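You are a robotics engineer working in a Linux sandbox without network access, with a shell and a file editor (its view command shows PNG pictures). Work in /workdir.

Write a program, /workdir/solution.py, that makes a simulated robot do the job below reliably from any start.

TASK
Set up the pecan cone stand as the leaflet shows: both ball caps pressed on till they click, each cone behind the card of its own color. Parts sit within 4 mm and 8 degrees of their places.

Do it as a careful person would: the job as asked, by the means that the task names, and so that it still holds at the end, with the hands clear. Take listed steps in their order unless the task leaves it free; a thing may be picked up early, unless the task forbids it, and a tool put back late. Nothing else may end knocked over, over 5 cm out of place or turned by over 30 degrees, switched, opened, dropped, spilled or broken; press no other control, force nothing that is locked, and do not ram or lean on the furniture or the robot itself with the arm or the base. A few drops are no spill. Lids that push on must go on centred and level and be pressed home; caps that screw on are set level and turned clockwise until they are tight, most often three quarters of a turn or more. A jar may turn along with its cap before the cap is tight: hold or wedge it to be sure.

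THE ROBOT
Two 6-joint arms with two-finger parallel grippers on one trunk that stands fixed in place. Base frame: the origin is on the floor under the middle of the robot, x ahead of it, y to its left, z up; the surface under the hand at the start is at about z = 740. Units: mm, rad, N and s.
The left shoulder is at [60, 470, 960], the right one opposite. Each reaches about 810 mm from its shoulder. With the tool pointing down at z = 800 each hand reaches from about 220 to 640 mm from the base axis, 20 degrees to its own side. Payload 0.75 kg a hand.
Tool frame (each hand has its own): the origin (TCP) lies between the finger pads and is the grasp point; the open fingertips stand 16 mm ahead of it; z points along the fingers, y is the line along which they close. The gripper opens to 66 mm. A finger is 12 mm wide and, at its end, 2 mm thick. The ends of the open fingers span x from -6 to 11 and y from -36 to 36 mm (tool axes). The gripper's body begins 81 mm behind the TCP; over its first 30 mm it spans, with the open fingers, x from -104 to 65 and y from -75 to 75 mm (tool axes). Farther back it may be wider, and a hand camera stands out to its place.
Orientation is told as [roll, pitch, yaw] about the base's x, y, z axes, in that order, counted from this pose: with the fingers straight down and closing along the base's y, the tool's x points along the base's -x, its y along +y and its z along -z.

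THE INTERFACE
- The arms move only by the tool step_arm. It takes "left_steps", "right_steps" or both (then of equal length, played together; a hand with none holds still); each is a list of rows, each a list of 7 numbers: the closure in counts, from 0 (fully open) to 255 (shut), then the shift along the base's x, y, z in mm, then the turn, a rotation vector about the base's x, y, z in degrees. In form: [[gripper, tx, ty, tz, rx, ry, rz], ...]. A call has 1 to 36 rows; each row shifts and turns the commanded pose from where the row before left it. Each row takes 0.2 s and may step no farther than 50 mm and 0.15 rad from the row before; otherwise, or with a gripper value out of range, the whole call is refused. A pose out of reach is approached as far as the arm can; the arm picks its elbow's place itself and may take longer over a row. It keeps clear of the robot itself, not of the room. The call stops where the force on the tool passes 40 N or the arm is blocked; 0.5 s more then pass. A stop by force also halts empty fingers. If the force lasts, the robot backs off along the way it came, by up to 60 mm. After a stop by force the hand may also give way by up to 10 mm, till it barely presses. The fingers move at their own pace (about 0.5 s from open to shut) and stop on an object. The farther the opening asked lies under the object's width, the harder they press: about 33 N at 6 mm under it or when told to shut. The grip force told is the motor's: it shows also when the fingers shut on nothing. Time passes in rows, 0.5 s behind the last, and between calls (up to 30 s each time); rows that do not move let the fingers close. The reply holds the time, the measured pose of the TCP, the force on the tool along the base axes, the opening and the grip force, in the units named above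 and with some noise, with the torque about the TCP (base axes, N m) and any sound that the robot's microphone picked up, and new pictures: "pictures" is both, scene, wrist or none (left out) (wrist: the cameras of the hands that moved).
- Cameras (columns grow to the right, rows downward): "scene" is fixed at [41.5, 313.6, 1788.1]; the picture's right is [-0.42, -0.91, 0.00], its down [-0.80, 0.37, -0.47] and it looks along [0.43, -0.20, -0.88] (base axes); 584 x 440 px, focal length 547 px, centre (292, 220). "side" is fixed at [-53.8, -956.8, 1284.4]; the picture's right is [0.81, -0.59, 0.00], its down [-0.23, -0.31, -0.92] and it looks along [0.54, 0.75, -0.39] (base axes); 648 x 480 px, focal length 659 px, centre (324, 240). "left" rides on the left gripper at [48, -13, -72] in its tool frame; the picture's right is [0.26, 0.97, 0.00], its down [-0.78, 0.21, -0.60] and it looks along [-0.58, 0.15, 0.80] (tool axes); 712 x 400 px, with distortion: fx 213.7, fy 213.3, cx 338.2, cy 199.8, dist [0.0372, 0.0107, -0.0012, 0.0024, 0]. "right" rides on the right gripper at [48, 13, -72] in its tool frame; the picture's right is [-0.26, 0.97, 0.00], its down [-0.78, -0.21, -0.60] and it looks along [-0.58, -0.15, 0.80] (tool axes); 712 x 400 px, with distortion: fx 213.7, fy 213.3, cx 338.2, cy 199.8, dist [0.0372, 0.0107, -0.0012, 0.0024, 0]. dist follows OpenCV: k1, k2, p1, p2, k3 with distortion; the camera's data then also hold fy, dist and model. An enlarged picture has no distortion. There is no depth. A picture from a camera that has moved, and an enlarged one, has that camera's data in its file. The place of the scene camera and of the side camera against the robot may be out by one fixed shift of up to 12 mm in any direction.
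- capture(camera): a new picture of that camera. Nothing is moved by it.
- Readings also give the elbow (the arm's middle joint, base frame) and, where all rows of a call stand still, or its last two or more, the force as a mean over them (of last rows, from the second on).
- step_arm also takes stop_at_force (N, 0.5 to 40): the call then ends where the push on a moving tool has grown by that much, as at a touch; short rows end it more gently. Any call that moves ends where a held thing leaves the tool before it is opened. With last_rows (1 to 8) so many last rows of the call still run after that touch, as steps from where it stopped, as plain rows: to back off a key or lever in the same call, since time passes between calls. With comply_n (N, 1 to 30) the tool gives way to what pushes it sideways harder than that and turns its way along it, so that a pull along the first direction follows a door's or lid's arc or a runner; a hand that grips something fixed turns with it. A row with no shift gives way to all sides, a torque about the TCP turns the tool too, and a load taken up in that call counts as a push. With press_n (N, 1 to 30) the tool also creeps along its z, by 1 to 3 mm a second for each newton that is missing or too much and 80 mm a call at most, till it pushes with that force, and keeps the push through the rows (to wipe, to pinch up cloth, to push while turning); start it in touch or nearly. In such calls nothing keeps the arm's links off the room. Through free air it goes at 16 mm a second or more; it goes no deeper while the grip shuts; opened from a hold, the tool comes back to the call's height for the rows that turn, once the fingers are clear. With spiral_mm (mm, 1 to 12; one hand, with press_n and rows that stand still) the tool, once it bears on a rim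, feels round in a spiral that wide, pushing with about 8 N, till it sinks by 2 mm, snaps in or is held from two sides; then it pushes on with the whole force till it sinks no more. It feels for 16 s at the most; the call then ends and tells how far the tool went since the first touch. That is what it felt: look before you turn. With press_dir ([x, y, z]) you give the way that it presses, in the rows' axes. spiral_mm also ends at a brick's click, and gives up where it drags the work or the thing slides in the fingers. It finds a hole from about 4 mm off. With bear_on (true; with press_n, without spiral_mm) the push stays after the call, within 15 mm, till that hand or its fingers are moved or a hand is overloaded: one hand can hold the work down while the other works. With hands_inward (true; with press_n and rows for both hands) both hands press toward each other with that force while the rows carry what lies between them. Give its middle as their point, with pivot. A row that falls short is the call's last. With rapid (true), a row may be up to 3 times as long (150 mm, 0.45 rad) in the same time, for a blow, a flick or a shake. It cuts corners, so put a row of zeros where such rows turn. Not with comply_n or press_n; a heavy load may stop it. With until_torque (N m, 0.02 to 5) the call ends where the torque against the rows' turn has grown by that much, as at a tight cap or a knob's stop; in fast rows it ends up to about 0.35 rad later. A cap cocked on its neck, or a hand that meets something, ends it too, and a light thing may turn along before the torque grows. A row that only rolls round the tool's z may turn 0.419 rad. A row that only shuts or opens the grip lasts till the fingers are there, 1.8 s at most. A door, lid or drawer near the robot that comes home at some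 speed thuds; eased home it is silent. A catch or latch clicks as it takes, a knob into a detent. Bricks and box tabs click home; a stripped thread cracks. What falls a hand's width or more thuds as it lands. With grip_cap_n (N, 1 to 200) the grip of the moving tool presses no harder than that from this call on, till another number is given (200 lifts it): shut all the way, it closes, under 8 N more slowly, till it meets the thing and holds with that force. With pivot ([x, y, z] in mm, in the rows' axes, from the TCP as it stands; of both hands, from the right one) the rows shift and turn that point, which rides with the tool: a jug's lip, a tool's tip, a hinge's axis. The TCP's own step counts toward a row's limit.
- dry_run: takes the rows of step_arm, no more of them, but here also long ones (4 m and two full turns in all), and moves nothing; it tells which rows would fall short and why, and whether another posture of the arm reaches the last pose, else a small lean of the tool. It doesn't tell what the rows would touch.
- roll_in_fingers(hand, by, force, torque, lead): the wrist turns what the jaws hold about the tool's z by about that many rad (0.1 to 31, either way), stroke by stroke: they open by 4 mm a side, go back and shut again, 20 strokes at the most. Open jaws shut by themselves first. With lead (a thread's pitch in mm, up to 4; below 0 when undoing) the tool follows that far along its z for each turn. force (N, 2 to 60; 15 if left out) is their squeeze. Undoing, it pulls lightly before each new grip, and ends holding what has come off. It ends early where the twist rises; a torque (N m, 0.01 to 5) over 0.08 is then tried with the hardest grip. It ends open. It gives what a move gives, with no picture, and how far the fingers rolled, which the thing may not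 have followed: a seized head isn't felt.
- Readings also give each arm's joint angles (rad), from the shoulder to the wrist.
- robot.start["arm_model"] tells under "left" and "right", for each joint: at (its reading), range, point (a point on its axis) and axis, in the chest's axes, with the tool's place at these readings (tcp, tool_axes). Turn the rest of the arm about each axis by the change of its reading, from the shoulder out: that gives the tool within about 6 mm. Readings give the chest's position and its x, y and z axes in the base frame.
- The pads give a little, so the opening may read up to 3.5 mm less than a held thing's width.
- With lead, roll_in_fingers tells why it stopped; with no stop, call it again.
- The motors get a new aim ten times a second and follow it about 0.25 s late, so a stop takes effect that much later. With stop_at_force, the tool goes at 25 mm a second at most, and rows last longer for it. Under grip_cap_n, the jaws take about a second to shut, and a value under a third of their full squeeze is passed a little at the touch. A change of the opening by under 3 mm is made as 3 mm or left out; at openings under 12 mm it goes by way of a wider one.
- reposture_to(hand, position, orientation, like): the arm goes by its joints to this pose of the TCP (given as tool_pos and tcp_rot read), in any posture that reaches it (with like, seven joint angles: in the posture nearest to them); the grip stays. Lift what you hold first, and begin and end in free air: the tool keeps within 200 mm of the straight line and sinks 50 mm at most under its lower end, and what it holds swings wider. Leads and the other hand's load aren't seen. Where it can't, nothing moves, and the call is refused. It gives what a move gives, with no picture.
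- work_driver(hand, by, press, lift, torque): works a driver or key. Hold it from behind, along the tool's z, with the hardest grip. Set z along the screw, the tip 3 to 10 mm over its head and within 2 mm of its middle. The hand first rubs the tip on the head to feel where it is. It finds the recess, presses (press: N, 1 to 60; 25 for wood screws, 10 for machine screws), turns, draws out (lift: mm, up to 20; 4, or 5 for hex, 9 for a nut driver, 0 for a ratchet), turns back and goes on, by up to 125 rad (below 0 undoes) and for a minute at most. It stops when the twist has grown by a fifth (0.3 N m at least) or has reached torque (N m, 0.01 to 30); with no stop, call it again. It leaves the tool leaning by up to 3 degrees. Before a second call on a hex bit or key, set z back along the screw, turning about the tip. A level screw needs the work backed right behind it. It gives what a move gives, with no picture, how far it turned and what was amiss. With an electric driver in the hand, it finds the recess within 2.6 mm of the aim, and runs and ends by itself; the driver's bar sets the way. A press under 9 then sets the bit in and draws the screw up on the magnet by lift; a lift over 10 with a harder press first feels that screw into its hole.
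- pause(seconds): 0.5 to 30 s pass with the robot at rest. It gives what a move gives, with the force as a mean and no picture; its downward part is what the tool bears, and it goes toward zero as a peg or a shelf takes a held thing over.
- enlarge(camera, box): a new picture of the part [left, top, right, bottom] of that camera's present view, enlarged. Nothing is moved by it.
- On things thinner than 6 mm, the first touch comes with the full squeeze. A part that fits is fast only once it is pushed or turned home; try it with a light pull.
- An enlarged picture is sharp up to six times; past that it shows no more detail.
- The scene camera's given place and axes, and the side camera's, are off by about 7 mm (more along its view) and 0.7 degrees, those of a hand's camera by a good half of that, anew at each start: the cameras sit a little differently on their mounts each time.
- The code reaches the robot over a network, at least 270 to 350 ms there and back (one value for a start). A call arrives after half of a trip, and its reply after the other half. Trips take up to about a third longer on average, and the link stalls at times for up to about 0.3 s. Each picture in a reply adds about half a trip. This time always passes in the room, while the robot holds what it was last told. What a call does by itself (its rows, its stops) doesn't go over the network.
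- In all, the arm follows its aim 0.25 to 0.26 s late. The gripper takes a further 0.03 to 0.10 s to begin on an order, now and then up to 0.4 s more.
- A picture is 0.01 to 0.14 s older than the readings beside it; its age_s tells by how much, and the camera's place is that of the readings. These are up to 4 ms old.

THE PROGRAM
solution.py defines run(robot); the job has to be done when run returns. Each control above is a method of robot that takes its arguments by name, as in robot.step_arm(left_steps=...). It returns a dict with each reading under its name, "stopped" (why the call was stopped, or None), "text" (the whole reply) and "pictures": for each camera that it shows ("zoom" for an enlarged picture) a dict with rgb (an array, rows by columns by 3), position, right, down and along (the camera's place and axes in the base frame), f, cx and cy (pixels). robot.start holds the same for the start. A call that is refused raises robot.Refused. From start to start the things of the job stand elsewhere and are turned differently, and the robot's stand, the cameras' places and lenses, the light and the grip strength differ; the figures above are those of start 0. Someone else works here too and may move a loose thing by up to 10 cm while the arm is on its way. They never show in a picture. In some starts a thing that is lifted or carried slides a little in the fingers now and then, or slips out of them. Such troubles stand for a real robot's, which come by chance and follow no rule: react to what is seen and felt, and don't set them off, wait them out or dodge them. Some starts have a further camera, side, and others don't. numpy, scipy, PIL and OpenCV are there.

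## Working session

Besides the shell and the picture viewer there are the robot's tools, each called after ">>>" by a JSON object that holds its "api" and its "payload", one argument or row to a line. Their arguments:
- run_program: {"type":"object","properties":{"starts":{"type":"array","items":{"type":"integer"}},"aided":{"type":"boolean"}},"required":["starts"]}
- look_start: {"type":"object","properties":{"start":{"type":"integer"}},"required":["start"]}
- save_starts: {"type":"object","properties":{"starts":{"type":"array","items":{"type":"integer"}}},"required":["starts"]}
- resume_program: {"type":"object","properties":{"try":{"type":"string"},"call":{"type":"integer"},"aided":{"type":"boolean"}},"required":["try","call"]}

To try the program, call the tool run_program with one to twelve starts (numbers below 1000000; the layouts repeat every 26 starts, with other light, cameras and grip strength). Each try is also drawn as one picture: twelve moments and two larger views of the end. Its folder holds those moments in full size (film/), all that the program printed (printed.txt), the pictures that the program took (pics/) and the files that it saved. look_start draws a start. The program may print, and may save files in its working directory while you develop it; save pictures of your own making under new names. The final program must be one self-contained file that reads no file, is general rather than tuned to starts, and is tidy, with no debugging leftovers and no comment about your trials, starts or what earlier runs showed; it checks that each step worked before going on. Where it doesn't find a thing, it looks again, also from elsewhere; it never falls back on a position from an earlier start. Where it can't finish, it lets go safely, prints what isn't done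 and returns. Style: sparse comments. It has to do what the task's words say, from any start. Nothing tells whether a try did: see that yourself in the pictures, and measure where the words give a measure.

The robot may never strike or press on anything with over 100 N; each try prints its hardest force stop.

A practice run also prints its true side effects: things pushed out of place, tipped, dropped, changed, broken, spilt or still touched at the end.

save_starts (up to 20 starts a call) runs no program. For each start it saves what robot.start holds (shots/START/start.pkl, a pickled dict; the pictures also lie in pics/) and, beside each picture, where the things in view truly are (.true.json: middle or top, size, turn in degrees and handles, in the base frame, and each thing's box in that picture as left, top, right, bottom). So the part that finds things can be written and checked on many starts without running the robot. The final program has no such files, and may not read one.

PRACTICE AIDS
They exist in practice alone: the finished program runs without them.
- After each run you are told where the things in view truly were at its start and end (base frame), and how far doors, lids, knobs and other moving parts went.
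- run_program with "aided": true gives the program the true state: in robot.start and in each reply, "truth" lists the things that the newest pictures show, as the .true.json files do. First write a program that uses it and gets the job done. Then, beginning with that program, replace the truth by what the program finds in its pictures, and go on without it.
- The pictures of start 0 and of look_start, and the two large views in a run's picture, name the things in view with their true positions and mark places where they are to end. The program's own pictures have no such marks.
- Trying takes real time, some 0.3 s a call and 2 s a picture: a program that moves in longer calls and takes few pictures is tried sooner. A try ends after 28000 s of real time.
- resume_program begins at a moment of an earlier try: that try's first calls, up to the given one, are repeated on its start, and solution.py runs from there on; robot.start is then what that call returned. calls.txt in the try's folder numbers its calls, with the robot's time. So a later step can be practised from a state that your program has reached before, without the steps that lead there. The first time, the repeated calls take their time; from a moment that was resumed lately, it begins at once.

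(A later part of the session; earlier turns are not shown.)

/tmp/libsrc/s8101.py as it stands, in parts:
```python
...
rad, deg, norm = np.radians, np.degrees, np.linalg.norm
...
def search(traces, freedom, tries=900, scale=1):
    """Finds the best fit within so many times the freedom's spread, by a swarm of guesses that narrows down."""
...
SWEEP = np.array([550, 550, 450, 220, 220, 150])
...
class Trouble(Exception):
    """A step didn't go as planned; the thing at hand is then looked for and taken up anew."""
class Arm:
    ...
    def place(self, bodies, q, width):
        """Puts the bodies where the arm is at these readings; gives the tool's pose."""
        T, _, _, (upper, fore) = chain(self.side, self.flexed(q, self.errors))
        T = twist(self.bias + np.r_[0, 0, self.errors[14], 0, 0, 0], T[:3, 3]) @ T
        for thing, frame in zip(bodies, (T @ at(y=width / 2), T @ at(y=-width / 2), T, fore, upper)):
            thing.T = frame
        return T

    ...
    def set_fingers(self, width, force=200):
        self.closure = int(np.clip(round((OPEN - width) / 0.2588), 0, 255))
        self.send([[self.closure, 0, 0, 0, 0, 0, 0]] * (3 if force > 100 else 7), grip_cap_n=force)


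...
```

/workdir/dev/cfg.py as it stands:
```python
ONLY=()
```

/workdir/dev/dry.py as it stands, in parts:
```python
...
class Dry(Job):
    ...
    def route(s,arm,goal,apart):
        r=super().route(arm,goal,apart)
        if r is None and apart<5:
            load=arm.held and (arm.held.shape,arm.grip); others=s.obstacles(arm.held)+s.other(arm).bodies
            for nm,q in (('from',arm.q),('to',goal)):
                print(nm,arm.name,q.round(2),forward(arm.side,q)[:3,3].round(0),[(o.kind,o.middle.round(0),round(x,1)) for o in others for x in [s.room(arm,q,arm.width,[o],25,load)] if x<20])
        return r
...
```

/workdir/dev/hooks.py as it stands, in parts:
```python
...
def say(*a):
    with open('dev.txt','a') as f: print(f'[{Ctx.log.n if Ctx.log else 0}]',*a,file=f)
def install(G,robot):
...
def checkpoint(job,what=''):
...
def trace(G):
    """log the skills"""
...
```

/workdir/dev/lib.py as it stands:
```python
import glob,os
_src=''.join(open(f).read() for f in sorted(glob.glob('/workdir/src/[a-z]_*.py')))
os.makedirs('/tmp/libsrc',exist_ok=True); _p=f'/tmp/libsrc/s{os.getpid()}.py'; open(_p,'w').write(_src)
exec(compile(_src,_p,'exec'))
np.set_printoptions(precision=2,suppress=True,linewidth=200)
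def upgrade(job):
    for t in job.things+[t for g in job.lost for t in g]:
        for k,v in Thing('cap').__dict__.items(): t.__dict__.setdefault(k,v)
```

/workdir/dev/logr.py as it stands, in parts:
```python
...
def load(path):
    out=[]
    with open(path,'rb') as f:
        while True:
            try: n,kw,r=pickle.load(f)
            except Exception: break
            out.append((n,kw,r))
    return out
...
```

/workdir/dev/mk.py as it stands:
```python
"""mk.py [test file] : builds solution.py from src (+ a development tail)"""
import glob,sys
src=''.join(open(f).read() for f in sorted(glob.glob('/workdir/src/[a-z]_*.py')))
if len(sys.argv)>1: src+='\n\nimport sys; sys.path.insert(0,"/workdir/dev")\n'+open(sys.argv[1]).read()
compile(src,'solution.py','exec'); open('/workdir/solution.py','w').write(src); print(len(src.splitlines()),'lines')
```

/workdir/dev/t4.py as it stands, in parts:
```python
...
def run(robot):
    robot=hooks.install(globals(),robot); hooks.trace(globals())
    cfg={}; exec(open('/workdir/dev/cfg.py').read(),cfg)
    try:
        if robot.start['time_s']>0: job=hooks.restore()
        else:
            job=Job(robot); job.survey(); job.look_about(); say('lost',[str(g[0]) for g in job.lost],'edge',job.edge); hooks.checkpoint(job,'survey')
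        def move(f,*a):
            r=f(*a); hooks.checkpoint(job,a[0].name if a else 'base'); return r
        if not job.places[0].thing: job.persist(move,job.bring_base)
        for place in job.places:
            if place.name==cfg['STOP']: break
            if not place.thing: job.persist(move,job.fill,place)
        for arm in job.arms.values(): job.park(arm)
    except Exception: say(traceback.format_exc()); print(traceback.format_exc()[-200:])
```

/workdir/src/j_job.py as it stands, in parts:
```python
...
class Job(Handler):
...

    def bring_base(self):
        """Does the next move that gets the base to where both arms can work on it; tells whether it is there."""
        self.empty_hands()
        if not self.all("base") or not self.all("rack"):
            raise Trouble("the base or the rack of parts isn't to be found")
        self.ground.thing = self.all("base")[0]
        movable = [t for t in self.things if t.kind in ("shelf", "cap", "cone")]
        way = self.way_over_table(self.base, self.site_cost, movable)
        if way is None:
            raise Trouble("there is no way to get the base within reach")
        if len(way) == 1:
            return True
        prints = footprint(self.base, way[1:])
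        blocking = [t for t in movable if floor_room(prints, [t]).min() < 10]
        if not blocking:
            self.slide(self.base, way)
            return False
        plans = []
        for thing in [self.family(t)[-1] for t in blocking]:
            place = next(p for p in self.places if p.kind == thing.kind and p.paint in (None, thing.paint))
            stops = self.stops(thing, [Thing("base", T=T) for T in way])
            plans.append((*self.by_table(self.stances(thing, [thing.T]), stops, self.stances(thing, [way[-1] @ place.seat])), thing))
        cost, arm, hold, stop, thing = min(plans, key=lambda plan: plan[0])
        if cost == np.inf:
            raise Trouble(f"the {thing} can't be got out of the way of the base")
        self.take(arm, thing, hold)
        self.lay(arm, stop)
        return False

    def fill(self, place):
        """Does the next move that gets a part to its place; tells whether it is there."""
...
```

```bash
cd /workdir; export OMP_NUM_THREADS=1; cat /tmp/a3.py; cat dev/fb.py; python3 /tmp/a3.py 031_start60:r0299 031_start60:r0617 031_start60:r0783 2>&1 | tail -20
```

```text
import sys; sys.path.insert(0,'/workdir/dev')
from lib import *; from fb import *; from viz import draw,sheet
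G=Scene.fit.__globals__; ims=[]; de=detect; ra=rate
def de2(views,group,*a):
    r=de(views,group,*a); print('  detect',group[0],round(r[0],2),apply(r[1],group[0].shape.middle)); return r
G['detect']=de2
for spec in sys.argv[1:]:
    run_,n=spec.split(':'); job,views,sought=state(G,run_,n); T0={t:t.T.copy() for t in job.things}
    print(spec,'sought',sought)
    ims+=[draw([Trace(v,job.things,most=900)],1) for v in views[:3]]
    ch=job.review(views,sought)
    for t in ch:
        T=t.T; t.T=T0[t]; others=[o for o in job.things if o is not t]
        tr=[Trace(v,[t],others,most=150) for v in views]
        print('  changed',t,t.middle,'->',apply(T,t.shape.middle),[(len(x),round(support([x]),2),round(paint_share([x],t),2) if t.paint else 0) for x in tr],round(share_shown(views,[t],others),2))
sheet(ims,'/tmp/v.jpg',3)
"""from lib import *; from fb import *; job,views,extra=state(globals(),run,'f055')"""
import hooks,pickle,functools
from logr import load,pic
@functools.cache
def log(run): return load(f'/workdir/runs/{run}/log.pkl')
def state(G,run,name):
    class L: pass
    hooks.Ctx.G=G; hooks.Ctx.log=L()
    class U(hooks.U):
        def find_class(s,m,n): return G[n] if m.startswith('<') else super().find_class(m,n)
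    with open(f'/workdir/runs/{run}/fits/{name}.pkl','rb') as f: job,vs,extra=U(f).load()
    views=[]
    for i,cam,T,screens,doubt in vs:
        v=G['View'](pic(log(run)[i][2]['pictures']['zoom']),cam); v.T,v.screens,v.doubt=T,screens,doubt; views.append(v)
    if 'upgrade' in G: G['upgrade'](job)
    return job,views,extra
031_start60:r0299 sought cap
  detect rack 0.84 [ 484.38 -285.76  748.  ]
  detect cap 0.89 [ 291.74 -211.63  750.9 ]
  detect cap 0.0 [ 305.33 -157.17  750.9 ]
031_start60:r0617 sought post
  detect sign 0.82 [ 613.99 -270.72  762.  ]
  detect post 0.37 [ 551.66 -266.45  781.5 ]
031_start60:r0783 sought red cone
  detect red cone 0.91 [562.92 334.26 753.33]
```

```bash
cd /workdir; cat > dev/t6.py <<'EOF'
import hooks,os,traceback,re as _re
from hooks import say
_run=run
def run(robot):
    robot=hooks.install(globals(),robot); hooks.trace(globals())
    cfg={}; exec(open('/workdir/dev/cfg.py').read(),cfg)
    start=int(_re.search(r'start(\d+)',os.getcwd()).group(1))
    drops=dict(cfg.get('DROPS',{}).get(start,{})); ONLY=cfg.get('ONLY',())
    if isinstance(ONLY,dict): ONLY=ONLY.get(start,())
    for name in ('survey','bring_base','fill','inspect'):
        def wrapped(self,*a,f=getattr(Job,name),name=name):
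            r=f(self,*a); hooks.checkpoint(self,a[0].name if a else name); return r
        setattr(Job,name,wrapped)
    def drop(arm):
        say('TEST DROP',arm.held,'from',arm.held.T[:3,3].round(0)); thing,arm.held=arm.held,None
        arm.set_fingers(min(arm.width+14,66)); arm.set_fingers(0); arm.held=thing; arm.least_width=np.inf
        raise Trouble(f'the {thing} slipped out (test)')
    put_up=Job.put_up
    def put_up2(self,arm,place):
        share=drops.pop(place.name,None)
        if share is None: return put_up(self,arm,place)
        if share==0: drop(arm)
        def sweep(route,speed=38.0):
            del arm.sweep
            d=np.r_[0,np.cumsum(norm(np.diff(route,axis=0)*SWEEP,axis=1))]; k=np.searchsorted(d,share*d[-1]*.999)
            q=route[k-1]+(route[k]-route[k-1])*(share*d[-1]-d[k-1])/(d[k]-d[k-1]); arm.sweep(list(route[:k])+[q]); drop(arm)
        arm.sweep=sweep
        return put_up(self,arm,place)
    Job.put_up=put_up2
    init=Job.__init__
    def init2(self,robot):
        init(self,robot)
        if ONLY:
            every=self.places; only=[p for p in every if any(w in p.name for w in ONLY)]; fill=self.fill
            self.fill=lambda p: fill(p) if p in only else True
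            self.inspect=lambda: True
    Job.__init__=init2
    try: _run(robot)
    except Exception: say(traceback.format_exc()); print('CRASH',traceback.format_exc()[-200:])
EOF
python3 dev/mk.py dev/t6.py; rm -rf /tmp/src_032; cp -r src /tmp/src_032; df -h /workdir | tail -1; du -sh runs
```

```text
2526 lines
/dev/vda        252G  5.8G   76G   8% /
4.1G	runs
```

>>> {"api": "run_program", "payload": {
  "starts": [54,58,61,65,66,67,68,69]
}}

```text
start 54: the program ran to its end; ended at 1773 s after 829 calls; force stops 0; side effects: none; picture: runs/032_start54/film.png
truly, at the start (base frame, mm): stand base middle [540.0, 7.0, 748.0], turned -91.0 degrees; end board middle [462.0, -173.0, 812.0], turned -88.0 degrees; cone shelf middle [301.0, 77.0, 745.0], turned -82.0 degrees; sign post middle [507.0, -271.0, 788.0], turned -88.0 degrees; end board middle [463.0, -223.0, 812.0], turned -88.0 degrees; cone shelf middle [402.0, 55.0, 745.0], turned -88.0 degrees; sign post middle [423.0, -274.0, 788.0], turned -88.0 degrees; sign board middle [735.0, -232.0, 762.0], turned -14.0 degrees; red pecan cone middle [405.0, 255.0, 753.0], turned -90.0 degrees; red pecan cone middle [565.0, 331.0, 753.0], turned -90.0 degrees; red flavor card middle [471.0, -337.0, 766.0], turned -88.0 degrees; green pecan cone middle [405.0, 331.0, 753.0], turned -90.0 degrees; green pecan cone middle [565.0, 407.0, 753.0], turned -90.0 degrees; green flavor card middle [519.0, -335.0, 766.0], turned -88.0 degrees; blue pecan cone middle [405.0, 407.0, 753.0], turned -90.0 degrees; blue pecan cone middle [565.0, 255.0, 753.0], turned -90.0 degrees
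truly, at the end (base frame, mm): stand base middle [403.0, 17.0, 748.0], turned -23.0 degrees; end board middle [512.0, -14.0, 812.0], turned -23.0 degrees; cone shelf middle [423.0, 62.0, 861.0], turned -23.0 degrees; sign post middle [526.0, 20.0, 908.0], turned -143.0 degrees; end board middle [306.0, 73.0, 812.0], turned -23.0 degrees; cone shelf middle [394.0, -3.0, 833.0], turned -23.0 degrees; sign post middle [320.0, 106.0, 908.0], turned -142.0 degrees; sign board middle [422.0, 62.0, 959.0], turned 157.0 degrees; red pecan cone middle [360.0, 89.0, 853.0], turned -91.0 degrees; red pecan cone middle [332.0, 23.0, 825.0], turned -68.0 degrees; red flavor card middle [313.0, -23.0, 766.0], turned -23.0 degrees; green pecan cone middle [423.0, 62.0, 854.0], turned -92.0 degrees; green pecan cone middle [394.0, -3.0, 826.0], turned -86.0 degrees; green flavor card middle [374.0, -51.0, 766.0], turned -23.0 degrees; blue pecan cone middle [485.0, 36.0, 854.0], turned -93.0 degrees; blue pecan cone middle [457.0, -29.0, 826.0], turned -84.0 degrees
the red cone sits awkwardly in the fingers; looking again
the red cone sits awkwardly in the fingers; looking again
the stand is set up

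start 58: the program ran to its end; ended at 1833 s after 845 calls; force stops 0; side effects: none; picture: runs/032_start58/film.png
truly, at the start (base frame, mm): stand base middle [572.0, 95.0, 748.0], turned -92.0 degrees; end board middle [476.0, -117.0, 812.0], turned -90.0 degrees; cone shelf middle [298.0, 83.0, 745.0], turned -88.0 degrees; sign post middle [517.0, -217.0, 788.0], turned -90.0 degrees; end board middle [475.0, -167.0, 812.0], turned -90.0 degrees; cone shelf middle [403.0, 88.0, 745.0], turned -100.0 degrees; sign post middle [433.0, -216.0, 788.0], turned -90.0 degrees; sign board middle [596.0, -265.0, 762.0], turned 88.0 degrees; red pecan cone middle [405.0, 305.0, 753.0], turned -90.0 degrees; red pecan cone middle [565.0, 381.0, 753.0], turned -90.0 degrees; red flavor card middle [479.0, -281.0, 766.0], turned -90.0 degrees; green pecan cone middle [405.0, 381.0, 753.0], turned -90.0 degrees; green pecan cone middle [565.0, 457.0, 753.0], turned -90.0 degrees; green flavor card middle [527.0, -281.0, 766.0], turned -90.0 degrees; blue pecan cone middle [405.0, 457.0, 753.0], turned -90.0 degrees; blue pecan cone middle [565.0, 305.0, 753.0], turned -90.0 degrees
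truly, at the end (base frame, mm): stand base middle [388.0, 47.0, 748.0], turned -9.0 degrees; end board middle [501.0, 45.0, 812.0], turned -9.0 degrees; cone shelf middle [396.0, 97.0, 861.0], turned 171.0 degrees; sign post middle [506.0, 80.0, 908.0], turned -145.0 degrees; end board middle [280.0, 78.0, 812.0], turned -8.0 degrees; cone shelf middle [385.0, 25.0, 833.0], turned -9.0 degrees; sign post middle [285.0, 114.0, 908.0], turned -143.0 degrees; sign board middle [395.0, 98.0, 959.0], turned 171.0 degrees; red pecan cone middle [329.0, 108.0, 853.0], turned -54.0 degrees; red pecan cone middle [317.0, 36.0, 825.0], turned -76.0 degrees; red flavor card middle [309.0, -13.0, 766.0], turned -9.0 degrees; green pecan cone middle [396.0, 97.0, 853.0], turned -54.0 degrees; green pecan cone middle [384.0, 25.0, 826.0], turned -73.0 degrees; green flavor card middle [378.0, -23.0, 766.0], turned -9.0 degrees; blue pecan cone middle [463.0, 87.0, 854.0], turned -79.0 degrees; blue pecan cone middle [451.0, 15.0, 826.0], turned -74.0 degrees
the fingers missed the base; looking again
the stand is set up

start 61: the program ran to its end; ended at 1211 s after 615 calls; force stops 0; side effects: none; picture: runs/032_start61/film.png
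truly, at the start (base frame, mm): stand base middle [570.0, 30.0, 748.0], turned -83.0 degrees; end board middle [475.0, -148.0, 812.0], turned -90.0 degrees; cone shelf middle [306.0, 66.0, 745.0], turned -89.0 degrees; sign post middle [517.0, -248.0, 788.0], turned -90.0 degrees; end board middle [475.0, -198.0, 812.0], turned -90.0 degrees; cone shelf middle [400.0, 75.0, 745.0], turned -98.0 degrees; sign post middle [433.0, -248.0, 788.0], turned -90.0 degrees; sign board middle [754.0, -256.0, 762.0], turned 133.0 degrees; red pecan cone middle [405.0, 255.0, 753.0], turned -90.0 degrees; red pecan cone middle [565.0, 331.0, 753.0], turned -90.0 degrees; red flavor card middle [479.0, -312.0, 766.0], turned -90.0 degrees; green pecan cone middle [405.0, 331.0, 753.0], turned -90.0 degrees; green pecan cone middle [565.0, 407.0, 753.0], turned -90.0 degrees; green flavor card middle [527.0, -312.0, 766.0], turned -90.0 degrees; blue pecan cone middle [405.0, 407.0, 753.0], turned -90.0 degrees; blue pecan cone middle [565.0, 255.0, 753.0], turned -90.0 degrees
truly, at the end (base frame, mm): stand base middle [401.0, 26.0, 748.0], turned -9.0 degrees; end board middle [514.0, 22.0, 812.0], turned -9.0 degrees; cone shelf middle [409.0, 74.0, 861.0], turned -9.0 degrees; sign post middle [519.0, 57.0, 908.0], turned -144.0 degrees; end board middle [292.0, 57.0, 812.0], turned -9.0 degrees; cone shelf middle [397.0, 3.0, 833.0], turned -9.0 degrees; sign post middle [298.0, 93.0, 908.0], turned -114.0 degrees; sign board middle [754.0, -256.0, 762.0], turned 133.0 degrees; red pecan cone middle [341.0, 85.0, 853.0], turned -99.0 degrees; red pecan cone middle [565.0, 331.0, 753.0], turned -90.0 degrees; red flavor card middle [479.0, -312.0, 766.0], turned -90.0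 degrees; green pecan cone middle [409.0, 74.0, 854.0], turned -80.0 degrees; green pecan cone middle [565.0, 407.0, 753.0], turned -90.0 degrees; green flavor card middle [527.0, -312.0, 766.0], turned -90.0 degrees; blue pecan cone middle [476.0, 64.0, 853.0], turned -99.0 degrees; blue pecan cone middle [565.0, 255.0, 753.0], turned -90.0 degrees
the fingers missed the cap; looking again
the sign is out of reach; looking again
the sign is out of reach; looking again
the sign is out of reach; looking again
the sign is out of reach; looking again
the sign is out of reach; looking again
the sign is out of reach; looking again
the sign is out of reach; looking again
the sign is out of reach; looking again
the sign is out of reach; looking again
giving up: the sign is out of reach
not done: sign, blue front cone, green front cone, red front cone, blue card, green card, red card

start 65: the program ran to its end; ended at 1843 s after 900 calls; force stops 0; side effects: none; picture: runs/032_start65/film.png
truly, at the start (base frame, mm): stand base middle [576.0, 28.0, 748.0], turned -90.0 degrees; end board middle [476.0, -148.0, 812.0], turned -88.0 degrees; cone shelf middle [302.0, 38.0, 745.0], turned -90.0 degrees; sign post middle [521.0, -247.0, 788.0], turned -88.0 degrees; end board middle [477.0, -198.0, 812.0], turned -88.0 degrees; cone shelf middle [422.0, 51.0, 745.0], turned -94.0 degrees; sign post middle [437.0, -249.0, 788.0], turned -88.0 degrees; sign board middle [640.0, -262.0, 762.0], turned -111.0 degrees; red pecan cone middle [405.0, 255.0, 753.0], turned -90.0 degrees; red pecan cone middle [565.0, 331.0, 753.0], turned -90.0 degrees; red flavor card middle [484.0, -312.0, 766.0], turned -88.0 degrees; green pecan cone middle [405.0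, 331.0, 753.0], turned -90.0 degrees; green pecan cone middle [565.0, 407.0, 753.0], turned -90.0 degrees; green flavor card middle [532.0, -311.0, 766.0], turned -88.0 degrees; blue pecan cone middle [405.0, 407.0, 753.0], turned -90.0 degrees; blue pecan cone middle [565.0, 255.0, 753.0], turned -90.0 degrees
truly, at the end (base frame, mm): stand base middle [383.0, 15.0, 748.0], turned -11.0 degrees; end board middle [496.0, 7.0, 812.0], turned -11.0 degrees; cone shelf middle [392.0, 65.0, 861.0], turned -11.0 degrees; sign post middle [503.0, 43.0, 908.0], turned -144.0 degrees; end board middle [276.0, 51.0, 812.0], turned -11.0 degrees; cone shelf middle [378.0, -6.0, 833.0], turned -11.0 degrees; sign post middle [283.0, 87.0, 908.0], turned -117.0 degrees; sign board middle [392.0, 64.0, 959.0], turned -11.0 degrees; red pecan cone middle [326.0, 78.0, 854.0], turned -81.0 degrees; red pecan cone middle [311.0, 8.0, 826.0], turned -83.0 degrees; red flavor card middle [303.0, -42.0, 766.0], turned -11.0 degrees; green pecan cone middle [392.0, 65.0, 854.0], turned -85.0 degrees; green pecan cone middle [378.0, -6.0, 826.0], turned -75.0 degrees; green flavor card middle [369.0, -55.0, 766.0], turned -11.0 degrees; blue pecan cone middle [459.0, 51.0, 854.0], turned -81.0 degrees; blue pecan cone middle [445.0, -19.0, 825.0], turned -79.0 degrees
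the shelf slipped out of the left hand; looking again
the shelf isn't where it was; looking again
the sign isn't where it was; looking again
the stand is set up

start 66: the program ran to its end; ended at 1945 s after 889 calls; force stops 0; side effects: none; picture: runs/032_start66/film.png
truly, at the start (base frame, mm): stand base middle [577.0, 57.0, 748.0], turned -88.0 degrees; end board middle [488.0, -139.0, 812.0], turned -95.0 degrees; cone shelf middle [313.0, 78.0, 745.0], turned -89.0 degrees; sign post middle [521.0, -242.0, 788.0], turned -95.0 degrees; end board middle [484.0, -188.0, 812.0], turned -95.0 degrees; cone shelf middle [404.0, 44.0, 745.0], turned -93.0 degrees; sign post middle [437.0, -234.0, 788.0], turned -95.0 degrees; sign board middle [688.0, -225.0, 762.0], turned -97.0 degrees; red pecan cone middle [405.0, 255.0, 753.0], turned -90.0 degrees; red pecan cone middle [565.0, 331.0, 753.0], turned -90.0 degrees; red flavor card middle [477.0, -302.0, 766.0], turned -95.0 degrees; green pecan cone middle [405.0, 331.0, 753.0], turned -90.0 degrees; green pecan cone middle [565.0, 407.0, 753.0], turned -90.0 degrees; green flavor card middle [525.0, -307.0, 766.0], turned -95.0 degrees; blue pecan cone middle [405.0, 407.0, 753.0], turned -90.0 degrees; blue pecan cone middle [565.0, 255.0, 753.0], turned -90.0 degrees
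truly, at the end (base frame, mm): stand base middle [388.0, 16.0, 748.0], turned -6.0 degrees; end board middle [500.0, 18.0, 812.0], turned -6.0 degrees; cone shelf middle [393.0, 65.0, 861.0], turned -6.0 degrees; sign post middle [504.0, 54.0, 908.0], turned -126.0 degrees; end board middle [278.0, 42.0, 812.0], turned -6.0 degrees; cone shelf middle [385.0, -6.0, 833.0], turned -6.0 degrees; sign post middle [282.0, 78.0, 908.0], turned -119.0 degrees; sign board middle [393.0, 66.0, 959.0], turned 174.0 degrees; red pecan cone middle [326.0, 72.0, 853.0], turned -96.0 degrees; red pecan cone middle [318.0, 1.0, 826.0], turned -77.0 degrees; red flavor card middle [312.0, -48.0, 766.0], turned -6.0 degrees; green pecan cone middle [393.0, 65.0, 853.0], turned -51.0 degrees; green pecan cone middle [385.0, -7.0, 826.0], turned -72.0 degrees; green flavor card middle [380.0, -55.0, 766.0], turned -6.0 degrees; blue pecan cone middle [461.0, 58.0, 854.0], turned -76.0 degrees; blue pecan cone middle [453.0, -14.0, 826.0], turned -78.0 degrees
the fingers don't get down round the sign; looking again
the stand is set up

start 67: the program ran to its end; ended at 1903 s after 926 calls; force stops 0; side effects: none; picture: runs/032_start67/film.png
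truly, at the start (base frame, mm): stand base middle [552.0, 61.0, 748.0], turned 93.0 degrees; end board middle [467.0, -171.0, 812.0], turned -93.0 degrees; cone shelf middle [295.0, 24.0, 745.0], turned -85.0 degrees; sign post middle [504.0, -273.0, 788.0], turned -93.0 degrees; end board middle [465.0, -221.0, 812.0], turned -93.0 degrees; cone shelf middle [402.0, 51.0, 745.0], turned -97.0 degrees; sign post middle [421.0, -269.0, 788.0], turned -93.0 degrees; sign board middle [665.0, -214.0, 762.0], turned -42.0 degrees; red pecan cone middle [405.0, 255.0, 753.0], turned -90.0 degrees; red pecan cone middle [565.0, 331.0, 753.0], turned -90.0 degrees; red flavor card middle [463.0, -335.0, 766.0], turned -93.0 degrees; green pecan cone middle [405.0, 331.0, 753.0], turned -90.0 degrees; green pecan cone middle [565.0, 407.0, 753.0], turned -90.0 degrees; green flavor card middle [511.0, -337.0, 766.0], turned -93.0 degrees; blue pecan cone middle [405.0, 407.0, 753.0], turned -90.0 degrees; blue pecan cone middle [565.0, 255.0, 753.0], turned -90.0 degrees
truly, at the end (base frame, mm): stand base middle [379.0, 21.0, 748.0], turned -5.0 degrees; end board middle [492.0, 25.0, 812.0], turned -5.0 degrees; cone shelf middle [384.0, 70.0, 861.0], turned -5.0 degrees; sign post middle [496.0, 61.0, 908.0], turned -125.0 degrees; end board middle [268.0, 44.0, 812.0], turned -5.0 degrees; cone shelf middle [377.0, -1.0, 833.0], turned -5.0 degrees; sign post middle [272.0, 80.0, 908.0], turned -140.0 degrees; sign board middle [383.0, 70.0, 959.0], turned 175.0 degrees; red pecan cone middle [316.0, 76.0, 854.0], turned -75.0 degrees; red pecan cone middle [309.0, 5.0, 825.0], turned -50.0 degrees; red flavor card middle [305.0, -45.0, 766.0], turned -5.0 degrees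; green pecan cone middle [384.0, 70.0, 854.0], turned -75.0 degrees; green pecan cone middle [376.0, -1.0, 826.0], turned -65.0 degrees; green flavor card middle [373.0, -51.0, 766.0], turned -5.0 degrees; blue pecan cone middle [452.0, 64.0, 854.0], turned -75.0 degrees; blue pecan cone middle [444.0, -7.0, 826.0], turned -76.0 degrees
out of the left arm's reach; looking again
no clear way for the left arm; looking again
the sign sits awkwardly in the fingers; looking again
the stand is set up

start 68: the program ran to its end; ended at 1449 s after 701 calls; force stops 0; side effects: none; picture: runs/032_start68/film.png
truly, at the start (base frame, mm): stand base middle [548.0, 115.0, 748.0], turned -88.0 degrees; end board middle [496.0, -98.0, 812.0], turned -94.0 degrees; cone shelf middle [284.0, 95.0, 745.0], turned -90.0 degrees; sign post middle [530.0, -201.0, 788.0], turned -94.0 degrees; end board middle [492.0, -148.0, 812.0], turned -94.0 degrees; cone shelf middle [384.0, 90.0, 745.0], turned -80.0 degrees; sign post middle [447.0, -195.0, 788.0], turned -94.0 degrees; sign board middle [729.0, -155.0, 762.0], turned 128.0 degrees; red pecan cone middle [405.0, 305.0, 753.0], turned -90.0 degrees; red pecan cone middle [565.0, 381.0, 753.0], turned -90.0 degrees; red flavor card middle [488.0, -262.0, 766.0], turned -94.0 degrees; green pecan cone middle [405.0, 381.0, 753.0], turned -90.0 degrees; green pecan cone middle [565.0, 457.0, 753.0], turned -90.0 degrees; green flavor card middle [536.0, -266.0, 766.0], turned -94.0 degrees; blue pecan cone middle [405.0, 457.0, 753.0], turned -90.0 degrees; blue pecan cone middle [565.0, 305.0, 753.0], turned -90.0 degrees
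truly, at the end (base frame, mm): stand base middle [389.0, 60.0, 748.0], turned -6.0 degrees; end board middle [502.0, 63.0, 812.0], turned -6.0 degrees; cone shelf middle [394.0, 110.0, 861.0], turned 175.0 degrees; sign post middle [506.0, 99.0, 908.0], turned -127.0 degrees; end board middle [279.0, 85.0, 812.0], turned -6.0 degrees; cone shelf middle [387.0, 38.0, 833.0], turned -6.0 degrees; sign post middle [282.0, 120.0, 908.0], turned -140.0 degrees; sign board middle [729.0, -155.0, 762.0], turned 128.0 degrees; red pecan cone middle [326.0, 116.0, 853.0], turned -50.0 degrees; red pecan cone middle [565.0, 381.0, 753.0], turned -90.0 degrees; red flavor card middle [488.0, -262.0, 766.0], turned -94.0 degrees; green pecan cone middle [394.0, 110.0, 854.0], turned -78.0 degrees; green pecan cone middle [565.0, 457.0, 753.0], turned -90.0 degrees; green flavor card middle [536.0, -265.0, 766.0], turned -94.0 degrees; blue pecan cone middle [462.0, 103.0, 854.0], turned -76.0 degrees; blue pecan cone middle [565.0, 305.0, 753.0], turned -90.0 degrees
the base isn't to be seen where it should be; looking again
the base isn't to be seen where it should be; looking again
the sign is out of reach; looking again
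the sign is out of reach; looking again
the sign is out of reach; looking again
the sign is out of reach; looking again
the sign is out of reach; looking again
the sign is out of reach; looking again
the sign is out of reach; looking again
the sign is out of reach; looking again
the sign is out of reach; looking again
giving up: the sign is out of reach
not done: sign, blue front cone, green front cone, red front cone, blue card, green card, red card

start 69: the program ran to its end; ended at 2286 s after 1015 calls; force stops 1, the hardest at 40 N; side effects: none; picture: runs/032_start69/film.png
truly, at the start (base frame, mm): stand base middle [587.0, 69.0, 748.0], turned -89.0 degrees; end board middle [510.0, -127.0, 812.0], turned -93.0 degrees; cone shelf middle [355.0, 57.0, 745.0], turned -81.0 degrees; sign post middle [548.0, -229.0, 788.0], turned -93.0 degrees; end board middle [508.0, -177.0, 812.0], turned -93.0 degrees; cone shelf middle [447.0, 60.0, 745.0], turned -89.0 degrees; sign post middle [464.0, -225.0, 788.0], turned -93.0 degrees; sign board middle [655.0, -263.0, 762.0], turned -92.0 degrees; red pecan cone middle [455.0, 255.0, 753.0], turned -90.0 degrees; red pecan cone middle [615.0, 331.0, 753.0], turned -90.0 degrees; red flavor card middle [507.0, -291.0, 766.0], turned -93.0 degrees; green pecan cone middle [455.0, 331.0, 753.0], turned -90.0 degrees; green pecan cone middle [615.0, 407.0, 753.0], turned -90.0 degrees; green flavor card middle [555.0, -293.0, 766.0], turned -93.0 degrees; blue pecan cone middle [455.0, 407.0, 753.0], turned -90.0 degrees; blue pecan cone middle [615.0, 255.0, 753.0], turned -90.0 degrees
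truly, at the end (base frame, mm): stand base middle [444.0, 31.0, 748.0], turned -8.0 degrees; end board middle [557.0, 30.0, 812.0], turned -8.0 degrees; cone shelf middle [452.0, 81.0, 861.0], turned -8.0 degrees; sign post middle [563.0, 66.0, 908.0], turned -129.0 degrees; end board middle [336.0, 60.0, 812.0], turned -8.0 degrees; cone shelf middle [442.0, 9.0, 833.0], turned -8.0 degrees; sign post middle [341.0, 96.0, 908.0], turned -143.0 degrees; sign board middle [452.0, 80.0, 959.0], turned -8.0 degrees; red pecan cone middle [384.0, 90.0, 853.0], turned -98.0 degrees; red pecan cone middle [375.0, 18.0, 825.0], turned -53.0 degrees; red flavor card middle [368.0, -31.0, 766.0], turned -8.0 degrees; green pecan cone middle [452.0, 81.0, 854.0], turned -72.0 degrees; green pecan cone middle [442.0, 9.0, 825.0], turned -75.0 degrees; green flavor card middle [436.0, -40.0, 766.0], turned -8.0 degrees; blue pecan cone middle [519.0, 72.0, 854.0], turned -162.0 degrees; blue pecan cone middle [509.0, 0.0, 825.0], turned -75.0 degrees
the shelf isn't where it was; looking again
the left arm was stopped; looking again
the fingers don't get down round the blue cone; looking again
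the red cone isn't to be seen where it should be; looking again
the stand is set up
```

```bash
cd /workdir
for s in 54 58 61 65 66 67 68 69; do echo "== $s"; grep -B4 -A2 TROUBLE runs/032_start$s/dev.txt | grep -v descend | cut -c1-210 | head -$([ $s = 61 -o $s = 68 ] && echo 16 || echo 34); done
```

```text
== 54
[649] move miss [0.7 0.2 0.9] [ 0.1 -0.1 -0.2] z 782.8 F [15.1, -4.5, -4.5]
[650] move miss [ 2.3 -0.5  3.7] [-0.  -0.6  0.1] z 809.1 F [3.0, -0.1, -5.9]
[650] put_up left red front cone
[656] look80 left0.88,scene0.92,side0.86 red cone 0.91 d[-2.3  0.1  9.5] [0.3 1.2 0.2] | base 0.90 d[-0.  0.  0.] [ 0. -0.  0.] lb[0.2 0.6 0. ]0.11 1.6s
[656] TROUBLE the red cone sits awkwardly in the fingers
[656] recover ...
[667] review []
[667] recover lost []
[667] put_up left red front cone
[667] TROUBLE the red cone sits awkwardly in the fingers
[667] recover ...
[676] review []
== 58
[130] move miss [-1.3  0.7 -0.2] [0.3 0.1 0.1] z 800.2 F [16.1, -8.3, -4.5]
[132] move miss [-0.   0.3 -1.5] [0.3 0.1 0. ] z 764.7 F [2.3, -2.3, 2.6]
[133] set_fingers 0 -> 0.0
[133] TROUBLE the fingers missed the base
[133] recover ...
[134] set_fingers 8.0 -> 8.1
== 61
[321] review []
[323] move miss [-0.2 -1.1 -0.1] [-0.2 -0.  -0.2] z 759.6 F [-2.9, -5.2, 3.6]
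[324] set_fingers 0 -> 0.0
[324] TROUBLE the fingers missed the cap
[324] recover ...
[325] set_fingers 8.0 -> 8.2
--
[536] move miss [-0.5 -1.2  0.2] [-0.1 -0.1 -0.1] z 976.9 F [1.7, 2.0, -5.5]
[539] look63 right0.62,scene0.87,side0.79 post 0.88 d[ 1.3 -0.2  0.9] [ 0.6 -0.2 -0. ] rb[0.2 0.3 0.6]0.66 0.4s
[539] holds True right sign post off [-0.3 -0.6  0.4] tilt 0.2
[539] CHECKPOINT right sign post wall 1327s
[539] TROUBLE the sign is out of reach
[539] recover ...
[550] review []
[550] recover lost []
[550] TROUBLE the sign is out of reach
== 65
[225] move miss [0.9 0.7 0.9] [0.  0.  0.4] z 779.7 F [4.7, -3.1, -8.3]
[226] move miss [1.9 0.2 1.6] [-0.1 -0.2  0.4] z 798.1 F [0.6, 1.2, -8.5]
[226] put_up left front shelf
[229] !! stopped in row 5 (left hand): the held thing left the tool; the commanded pose is now the measured one ['stopped in row 5 (left hand): the held thing left the tool; the commanded pose is now the measur
[229] TROUBLE the shelf slipped out of the left hand
[229] recover ...
[230] set_fingers 8.0 -> 8.0
--
[278] grasp left shelf at [293. 324. 740.] lean 10
[279] set_fingers 66 -> 66.0
[282] look31 left0.58 shelf 0.22 d[-3.6  5.2  0. ] [ 0.   0.  -1.9] lb[ 2.3 -0.5  1.6]0.14 0.7s
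[284] review [('shelf', [273.0, 331.0, 745.0], True)]
[284] TROUBLE the shelf isn't where it was
[284] recover ...
[295] review []
--
[599] grasp right sign at [ 632. -281.  740.] lean 30
[600] set_fingers 34 -> 32.4
[603] look71 right0.80 sign 0.79 d[0.4 0.7 0. ] [ 0.  0. -0.] rb[1.2 1.4 1.7]0.90 0.8s
[605] review [('sign', [644.0, -252.0, 762.0], True)]
[605] TROUBLE the sign isn't where it was
[605] recover ...
[616] review []
== 66
[568] move miss [-0.  -1.3 -2.4] [ 0.1 -0.1 -0.3] z 781.0 F [-16.8, -0.5, 2.5]
[569] move miss [ 0.  -1.  -0.8] [-0.2 -0.  -0.3] z 811.9 F [19.1, 1.3, -5.0]
[569] TROUBLE the fingers don't get down round the sign
[569] recover ...
[580] review []
== 67
[121] move miss [-1.2 -2.3  0.2] [ 0.3 -0.3 -2. ] z 765.9 F [-10.6, 6.6, 5.9]
[123] look9 left0.94,scene0.94 base 0.95 d[-0.7  1.6  0. ] [ 0.  0. -0.] lb[-0.4  0.2 -0.8]0.22 0.5s
[124] move miss [-3.5 -5.4  0.3] [ 0.1 -0.4 -2.2] z 764.9 F [-11.5, 7.5, 3.0]
[126] look10 left0.78,scene0.94 base 0.92 d[-0.4  2.1  0. ] [ 0.   0.  -0.1] lb[-0.7  0.8 -0.5]0.18 0.4s
[126] TROUBLE out of the left arm's reach
[126] recover ...
[127] set_fingers 18.3 -> 18.2
--
[576] set_fingers 0 -> 15.2
[577] move miss [ 0.3 -1.2  3. ] [ 0.1 -0.1 -0. ] z 789.5 F [12.0, 9.7, -8.3]
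[578] move miss [ 0.2 -1.6  2.5] [-0.1  0.1 -0.1] z 812.0 F [13.1, 11.4, -8.2]
[581] set_fingers 34 -> 34.2
[581] TROUBLE no clear way for the left arm
[581] recover ...
[591] review []
[591] recover lost []
[591] put_up right sign
[591] TROUBLE the sign sits awkwardly in the fingers
[591] recover ...
[600] review []
== 68
[377] move miss [ 3.4 -1.6  4.6] [ 0.3 -0.5 -0.4] z 874.3 F [-0.8, 0.9, -6.7]
[378] move miss [ 2.1 -1.1  2.6] [ 0.2 -0.3 -0.2] z 877.7 F [6.3, 7.4, -5.6]
[382] look47 right0.49,scene0.24,side0.24 cap 0.65 d[-0.  -0.  -0.1] [ 0.1 -0.2 -0. ] | base 0.19 d[ 0.6  0.1 -0. ] [ 0.  -0.   0.4] rb[-1.3  0.7  0.7]0.36 1.9s
[382] TROUBLE the base isn't to be seen where it should be
[382] recover ...
[393] review []
[393] recover lost []
[393] put_up right right ball cap
[398] look48 right0.31,scene0.61,side0.38 cap 0.72 d[ 0.  -0.4  0.5] [ 0.1 -0.2  0.1] | base 0.23 d[-1.4  0.8  0. ] [ 0.  -0.  -0.6] rb[ 0.2 -0.4  0.4]0.21 2.2s
[398] TROUBLE the base isn't to be seen where it should be
[398] recover ...
[409] review []
--
[622] move miss [-0.7 -1.4 -1.2] [-0.3  0.4 -0.1] z 978.5 F [0.7, 1.5, -5.9]
[625] look78 right0.84,scene0.80,side0.86 post 0.90 d[-0.7 -1.2  0.1] [-0.4  0.4  0.2] rb[-1.  -1.4  0.9]0.20 0.5s
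[625] holds True right sign post off [-0.1 -0.3  1. ] tilt 0.9
== 69
[91] grasp left shelf at [448.  61. 740.] lean 10
[92] set_fingers 66 -> 66.0
[95] look4 left0.56 shelf 0.30 d[ 9.8 -1.3  0. ] [0. 0. 1.] lb[-0.3 -0.2  0.7]0.14 0.7s
[97] review [('shelf', [404.0, 103.0, 745.0], True)]
[97] TROUBLE the shelf isn't where it was
[97] recover ...
[108] review []
--
[295] move miss [ 0.1 -0.2  1. ] [-0.3 -0.1  0.3] z 788.7 F [-0.8, -0.3, -7.2]
[297] move miss [ 1.1 -1.  -1. ] [-0.5 -0.2 -0.4] z 760.3 F [-7.6, 4.5, 11.7]
[298] !! stopped in row 1 (left hand): the force on the tool passed its limit at 40 N (the readings are from after the stop); the commanded pose is now the measured one ['stops so far: 1, the hardest at 40 N', 
[298] TROUBLE the left arm was stopped
[298] recover ...
[299] !! None ['stops so far: 1, the hardest at 40 N']
--
[688] !! None ['stops so far: 1, the hardest at 40 N']
[689] !! None ['stops so far: 1, the hardest at 40 N']
[689] move miss [-2.9  1.5 -4.4] [-0.   0.4 -0.1] z 775.8 F [-4.7, 2.0, 3.7]
[689] TROUBLE the fingers don't get down round the blue cone
[689] recover ...
[690] !! None ['stops so far: 1, the hardest at 40 N']
--
[852] !! None ['stops so far: 1, the hardest at 40 N']
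[853] !! None ['stops so far: 1, the hardest at 40 N']
[854] look94 left0.82 red cone 0.40 d[-2.   1.1  0. ] [-0.   0.  -0.3] lb[ 0.9 -1.8 -1.3]0.25 1.1s
[856] review []
[856] TROUBLE the red cone isn't to be seen where it should be
[856] recover ...
[857] !! None ['stops so far: 1, the hardest at 40 N']
```

View /workdir/runs/032_start61/film.png

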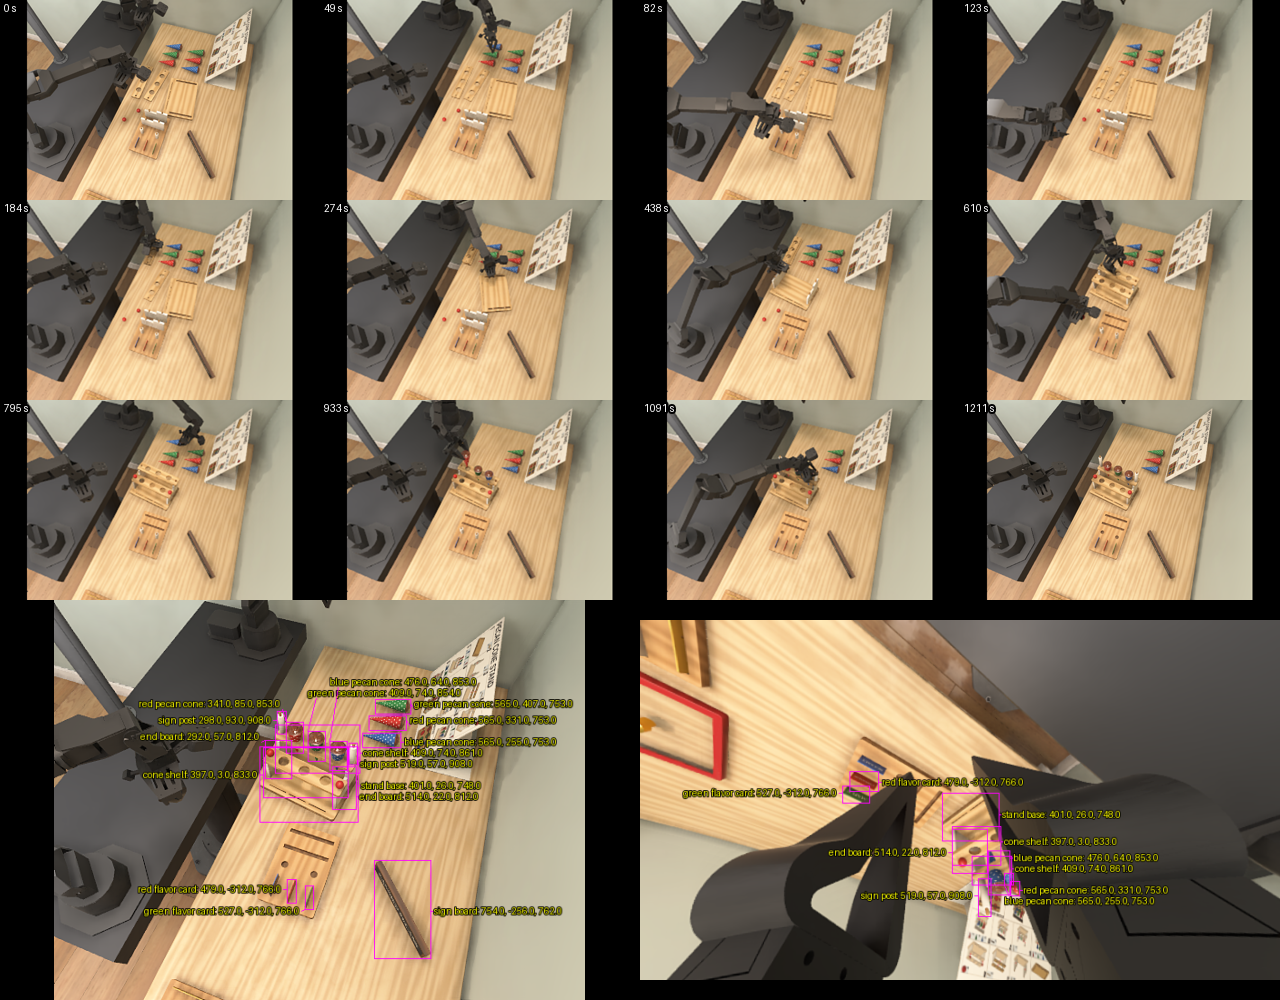

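```bash
cd /workdir; export OMP_NUM_THREADS=1; cat dev/ckload.py; cat dev/lib.py; ls runs/032_start61/ck runs/032_start68/ck | head -60 | tr '\n' ' '; python3 - <<'EOF'
import pickle,numpy as np
S=pickle.load(open('/workdir/dev/scenes.pkl','rb'))
for n in range(26):
    for k,p,T in S[n]['things']:
        if k=='sign':
            m=T[:2,3]; u=T[:2,0]; sh=np.array([60,-470]); e=min((m+125*u,m-125*u),key=lambda e:np.linalg.norm(e-sh)); r=(e-sh)/np.linalg.norm(e-sh)
            print(n,m.round(0),round(np.degrees(np.arctan2(u[1],u[0]))),'near end',np.linalg.norm(e-sh).round(0),'mid',np.linalg.norm(m-sh).round(0),'angle to radial',np.degrees(np.arccos(abs(r@u))).round(0))
EOF
```

```text
import sys; sys.path.insert(0,'/workdir/dev')
import hooks,numpy as np
np.set_printoptions(precision=2,suppress=True,linewidth=200)
def ck(G,run,n,robot=None):
    class L: pass
    hooks.Ctx.G=G; hooks.Ctx.log=robot or L()
    import pickle
    class U(hooks.U):
        def find_class(s,m,name): return G[name] if m.startswith('<') else super().find_class(m,name)
    with open(f'/workdir/runs/{run}/ck/{n}.pkl','rb') as f: job=U(f).load()
    job.__dict__.setdefault('setbacks',[])
    return job
import glob,os
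_src=''.join(open(f).read() for f in sorted(glob.glob('/workdir/src/[a-z]_*.py')))
os.makedirs('/tmp/libsrc',exist_ok=True); _p=f'/tmp/libsrc/s{os.getpid()}.py'; open(_p,'w').write(_src)
exec(compile(_src,_p,'exec'))
np.set_printoptions(precision=2,suppress=True,linewidth=200)
def upgrade(job):
    for t in job.things+[t for g in job.lost for t in g]:
        for k,v in Thing('cap').__dict__.items(): t.__dict__.setdefault(k,v)
runs/032_start61/ck: 106.npy 106.pkl 132.npy 132.pkl 170.npy 170.pkl 210.npy 210.pkl 244.npy 244.pkl 278.npy 278.pkl 314.npy 314.pkl 371.npy 371.pkl 404.npy 404.pkl 435.npy 435.pkl 465.npy 465.pkl 499.npy 499.pkl 539.npy 539.pkl 60.npy 60.pkl 83.npy 83.pkl  runs/032_start68/ck: 105.npy 105.pkl 134.npy 134.pkl 169.npy 169.pkl 206.npy 206.pkl 240.npy 240.pkl 274.npy 274.pkl 311.npy 311.pkl 461.npy 461.pkl 493.npy 493.pkl 523.npy 523.pkl 552.npy 552.pkl 587.npy 587.pkl 59.npy 59.pkl 625.npy 0 [ 516. -409.] -164 near end 337.0 mid 460.0 angle to radial 11.0
1 [ 754. -259.] -35 near end 656.0 mid 725.0 angle to radial 61.0
2 [ 735. -231.] -14 near end 616.0 mid 716.0 angle to radial 40.0
3 [ 698. -206.] -168 near end 568.0 mid 690.0 angle to radial 13.0
4 [ 741. -195.] 68 near end 654.0 mid 734.0 angle to radial 54.0
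5 [ 667. -295.] -83 near end 624.0 mid 632.0 angle to radial 88.0
6 [ 596. -265.] 88 near end 538.0 mid 574.0 angle to radial 79.0
7 [ 650. -251.] -87 near end 604.0 mid 629.0 angle to radial 84.0
8 [ 625. -231.] -107 near end 542.0 mid 613.0 angle to radial 60.0
9 [ 754. -256.] 133 near end 681.0 mid 726.0 angle to radial 74.0
10 [ 675. -232.] -43 near end 615.0 mid 659.0 angle to radial 75.0
11 [ 664. -235.] 118 near end 645.0 mid 648.0 angle to radial 86.0
12 [ 663. -242.] 100 near end 633.0 mid 645.0 angle to radial 90.0
13 [ 640. -262.] -111 near end 543.0 mid 616.0 angle to radial 59.0
14 [ 688. -225.] -97 near end 625.0 mid 674.0 angle to radial 72.0
15 [ 665. -214.] -42 near end 614.0 mid 657.0 angle to radial 76.0
16 [ 729. -154.] 128 near end 723.0 mid 740.0 angle to radial 87.0
17 [ 654. -263.] -92 near end 595.0 mid 629.0 angle to radial 80.0
18 [ 614. -229.] -95 near end 555.0 mid 604.0 angle to radial 73.0
19 [ 724. -251.] -78 near end 697.0 mid 699.0 angle to radial 86.0
20 [ 721. -216.] -99 near end 655.0 mid 708.0 angle to radial 69.0
21 [ 723. -188.] 6 near end 602.0 mid 720.0 angle to radial 21.0
22 [ 642. -216.] 122 near end 629.0 mid 635.0 angle to radial 87.0
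23 [ 647. -298.] -101 near end 565.0 mid 612.0 angle to radial 74.0
24 [ 607. -223.] -79 near end 584.0 mid 600.0 angle to radial 89.0
25 [ 694. -106.] -179 near end 625.0 mid 731.0 angle to radial 34.0
```

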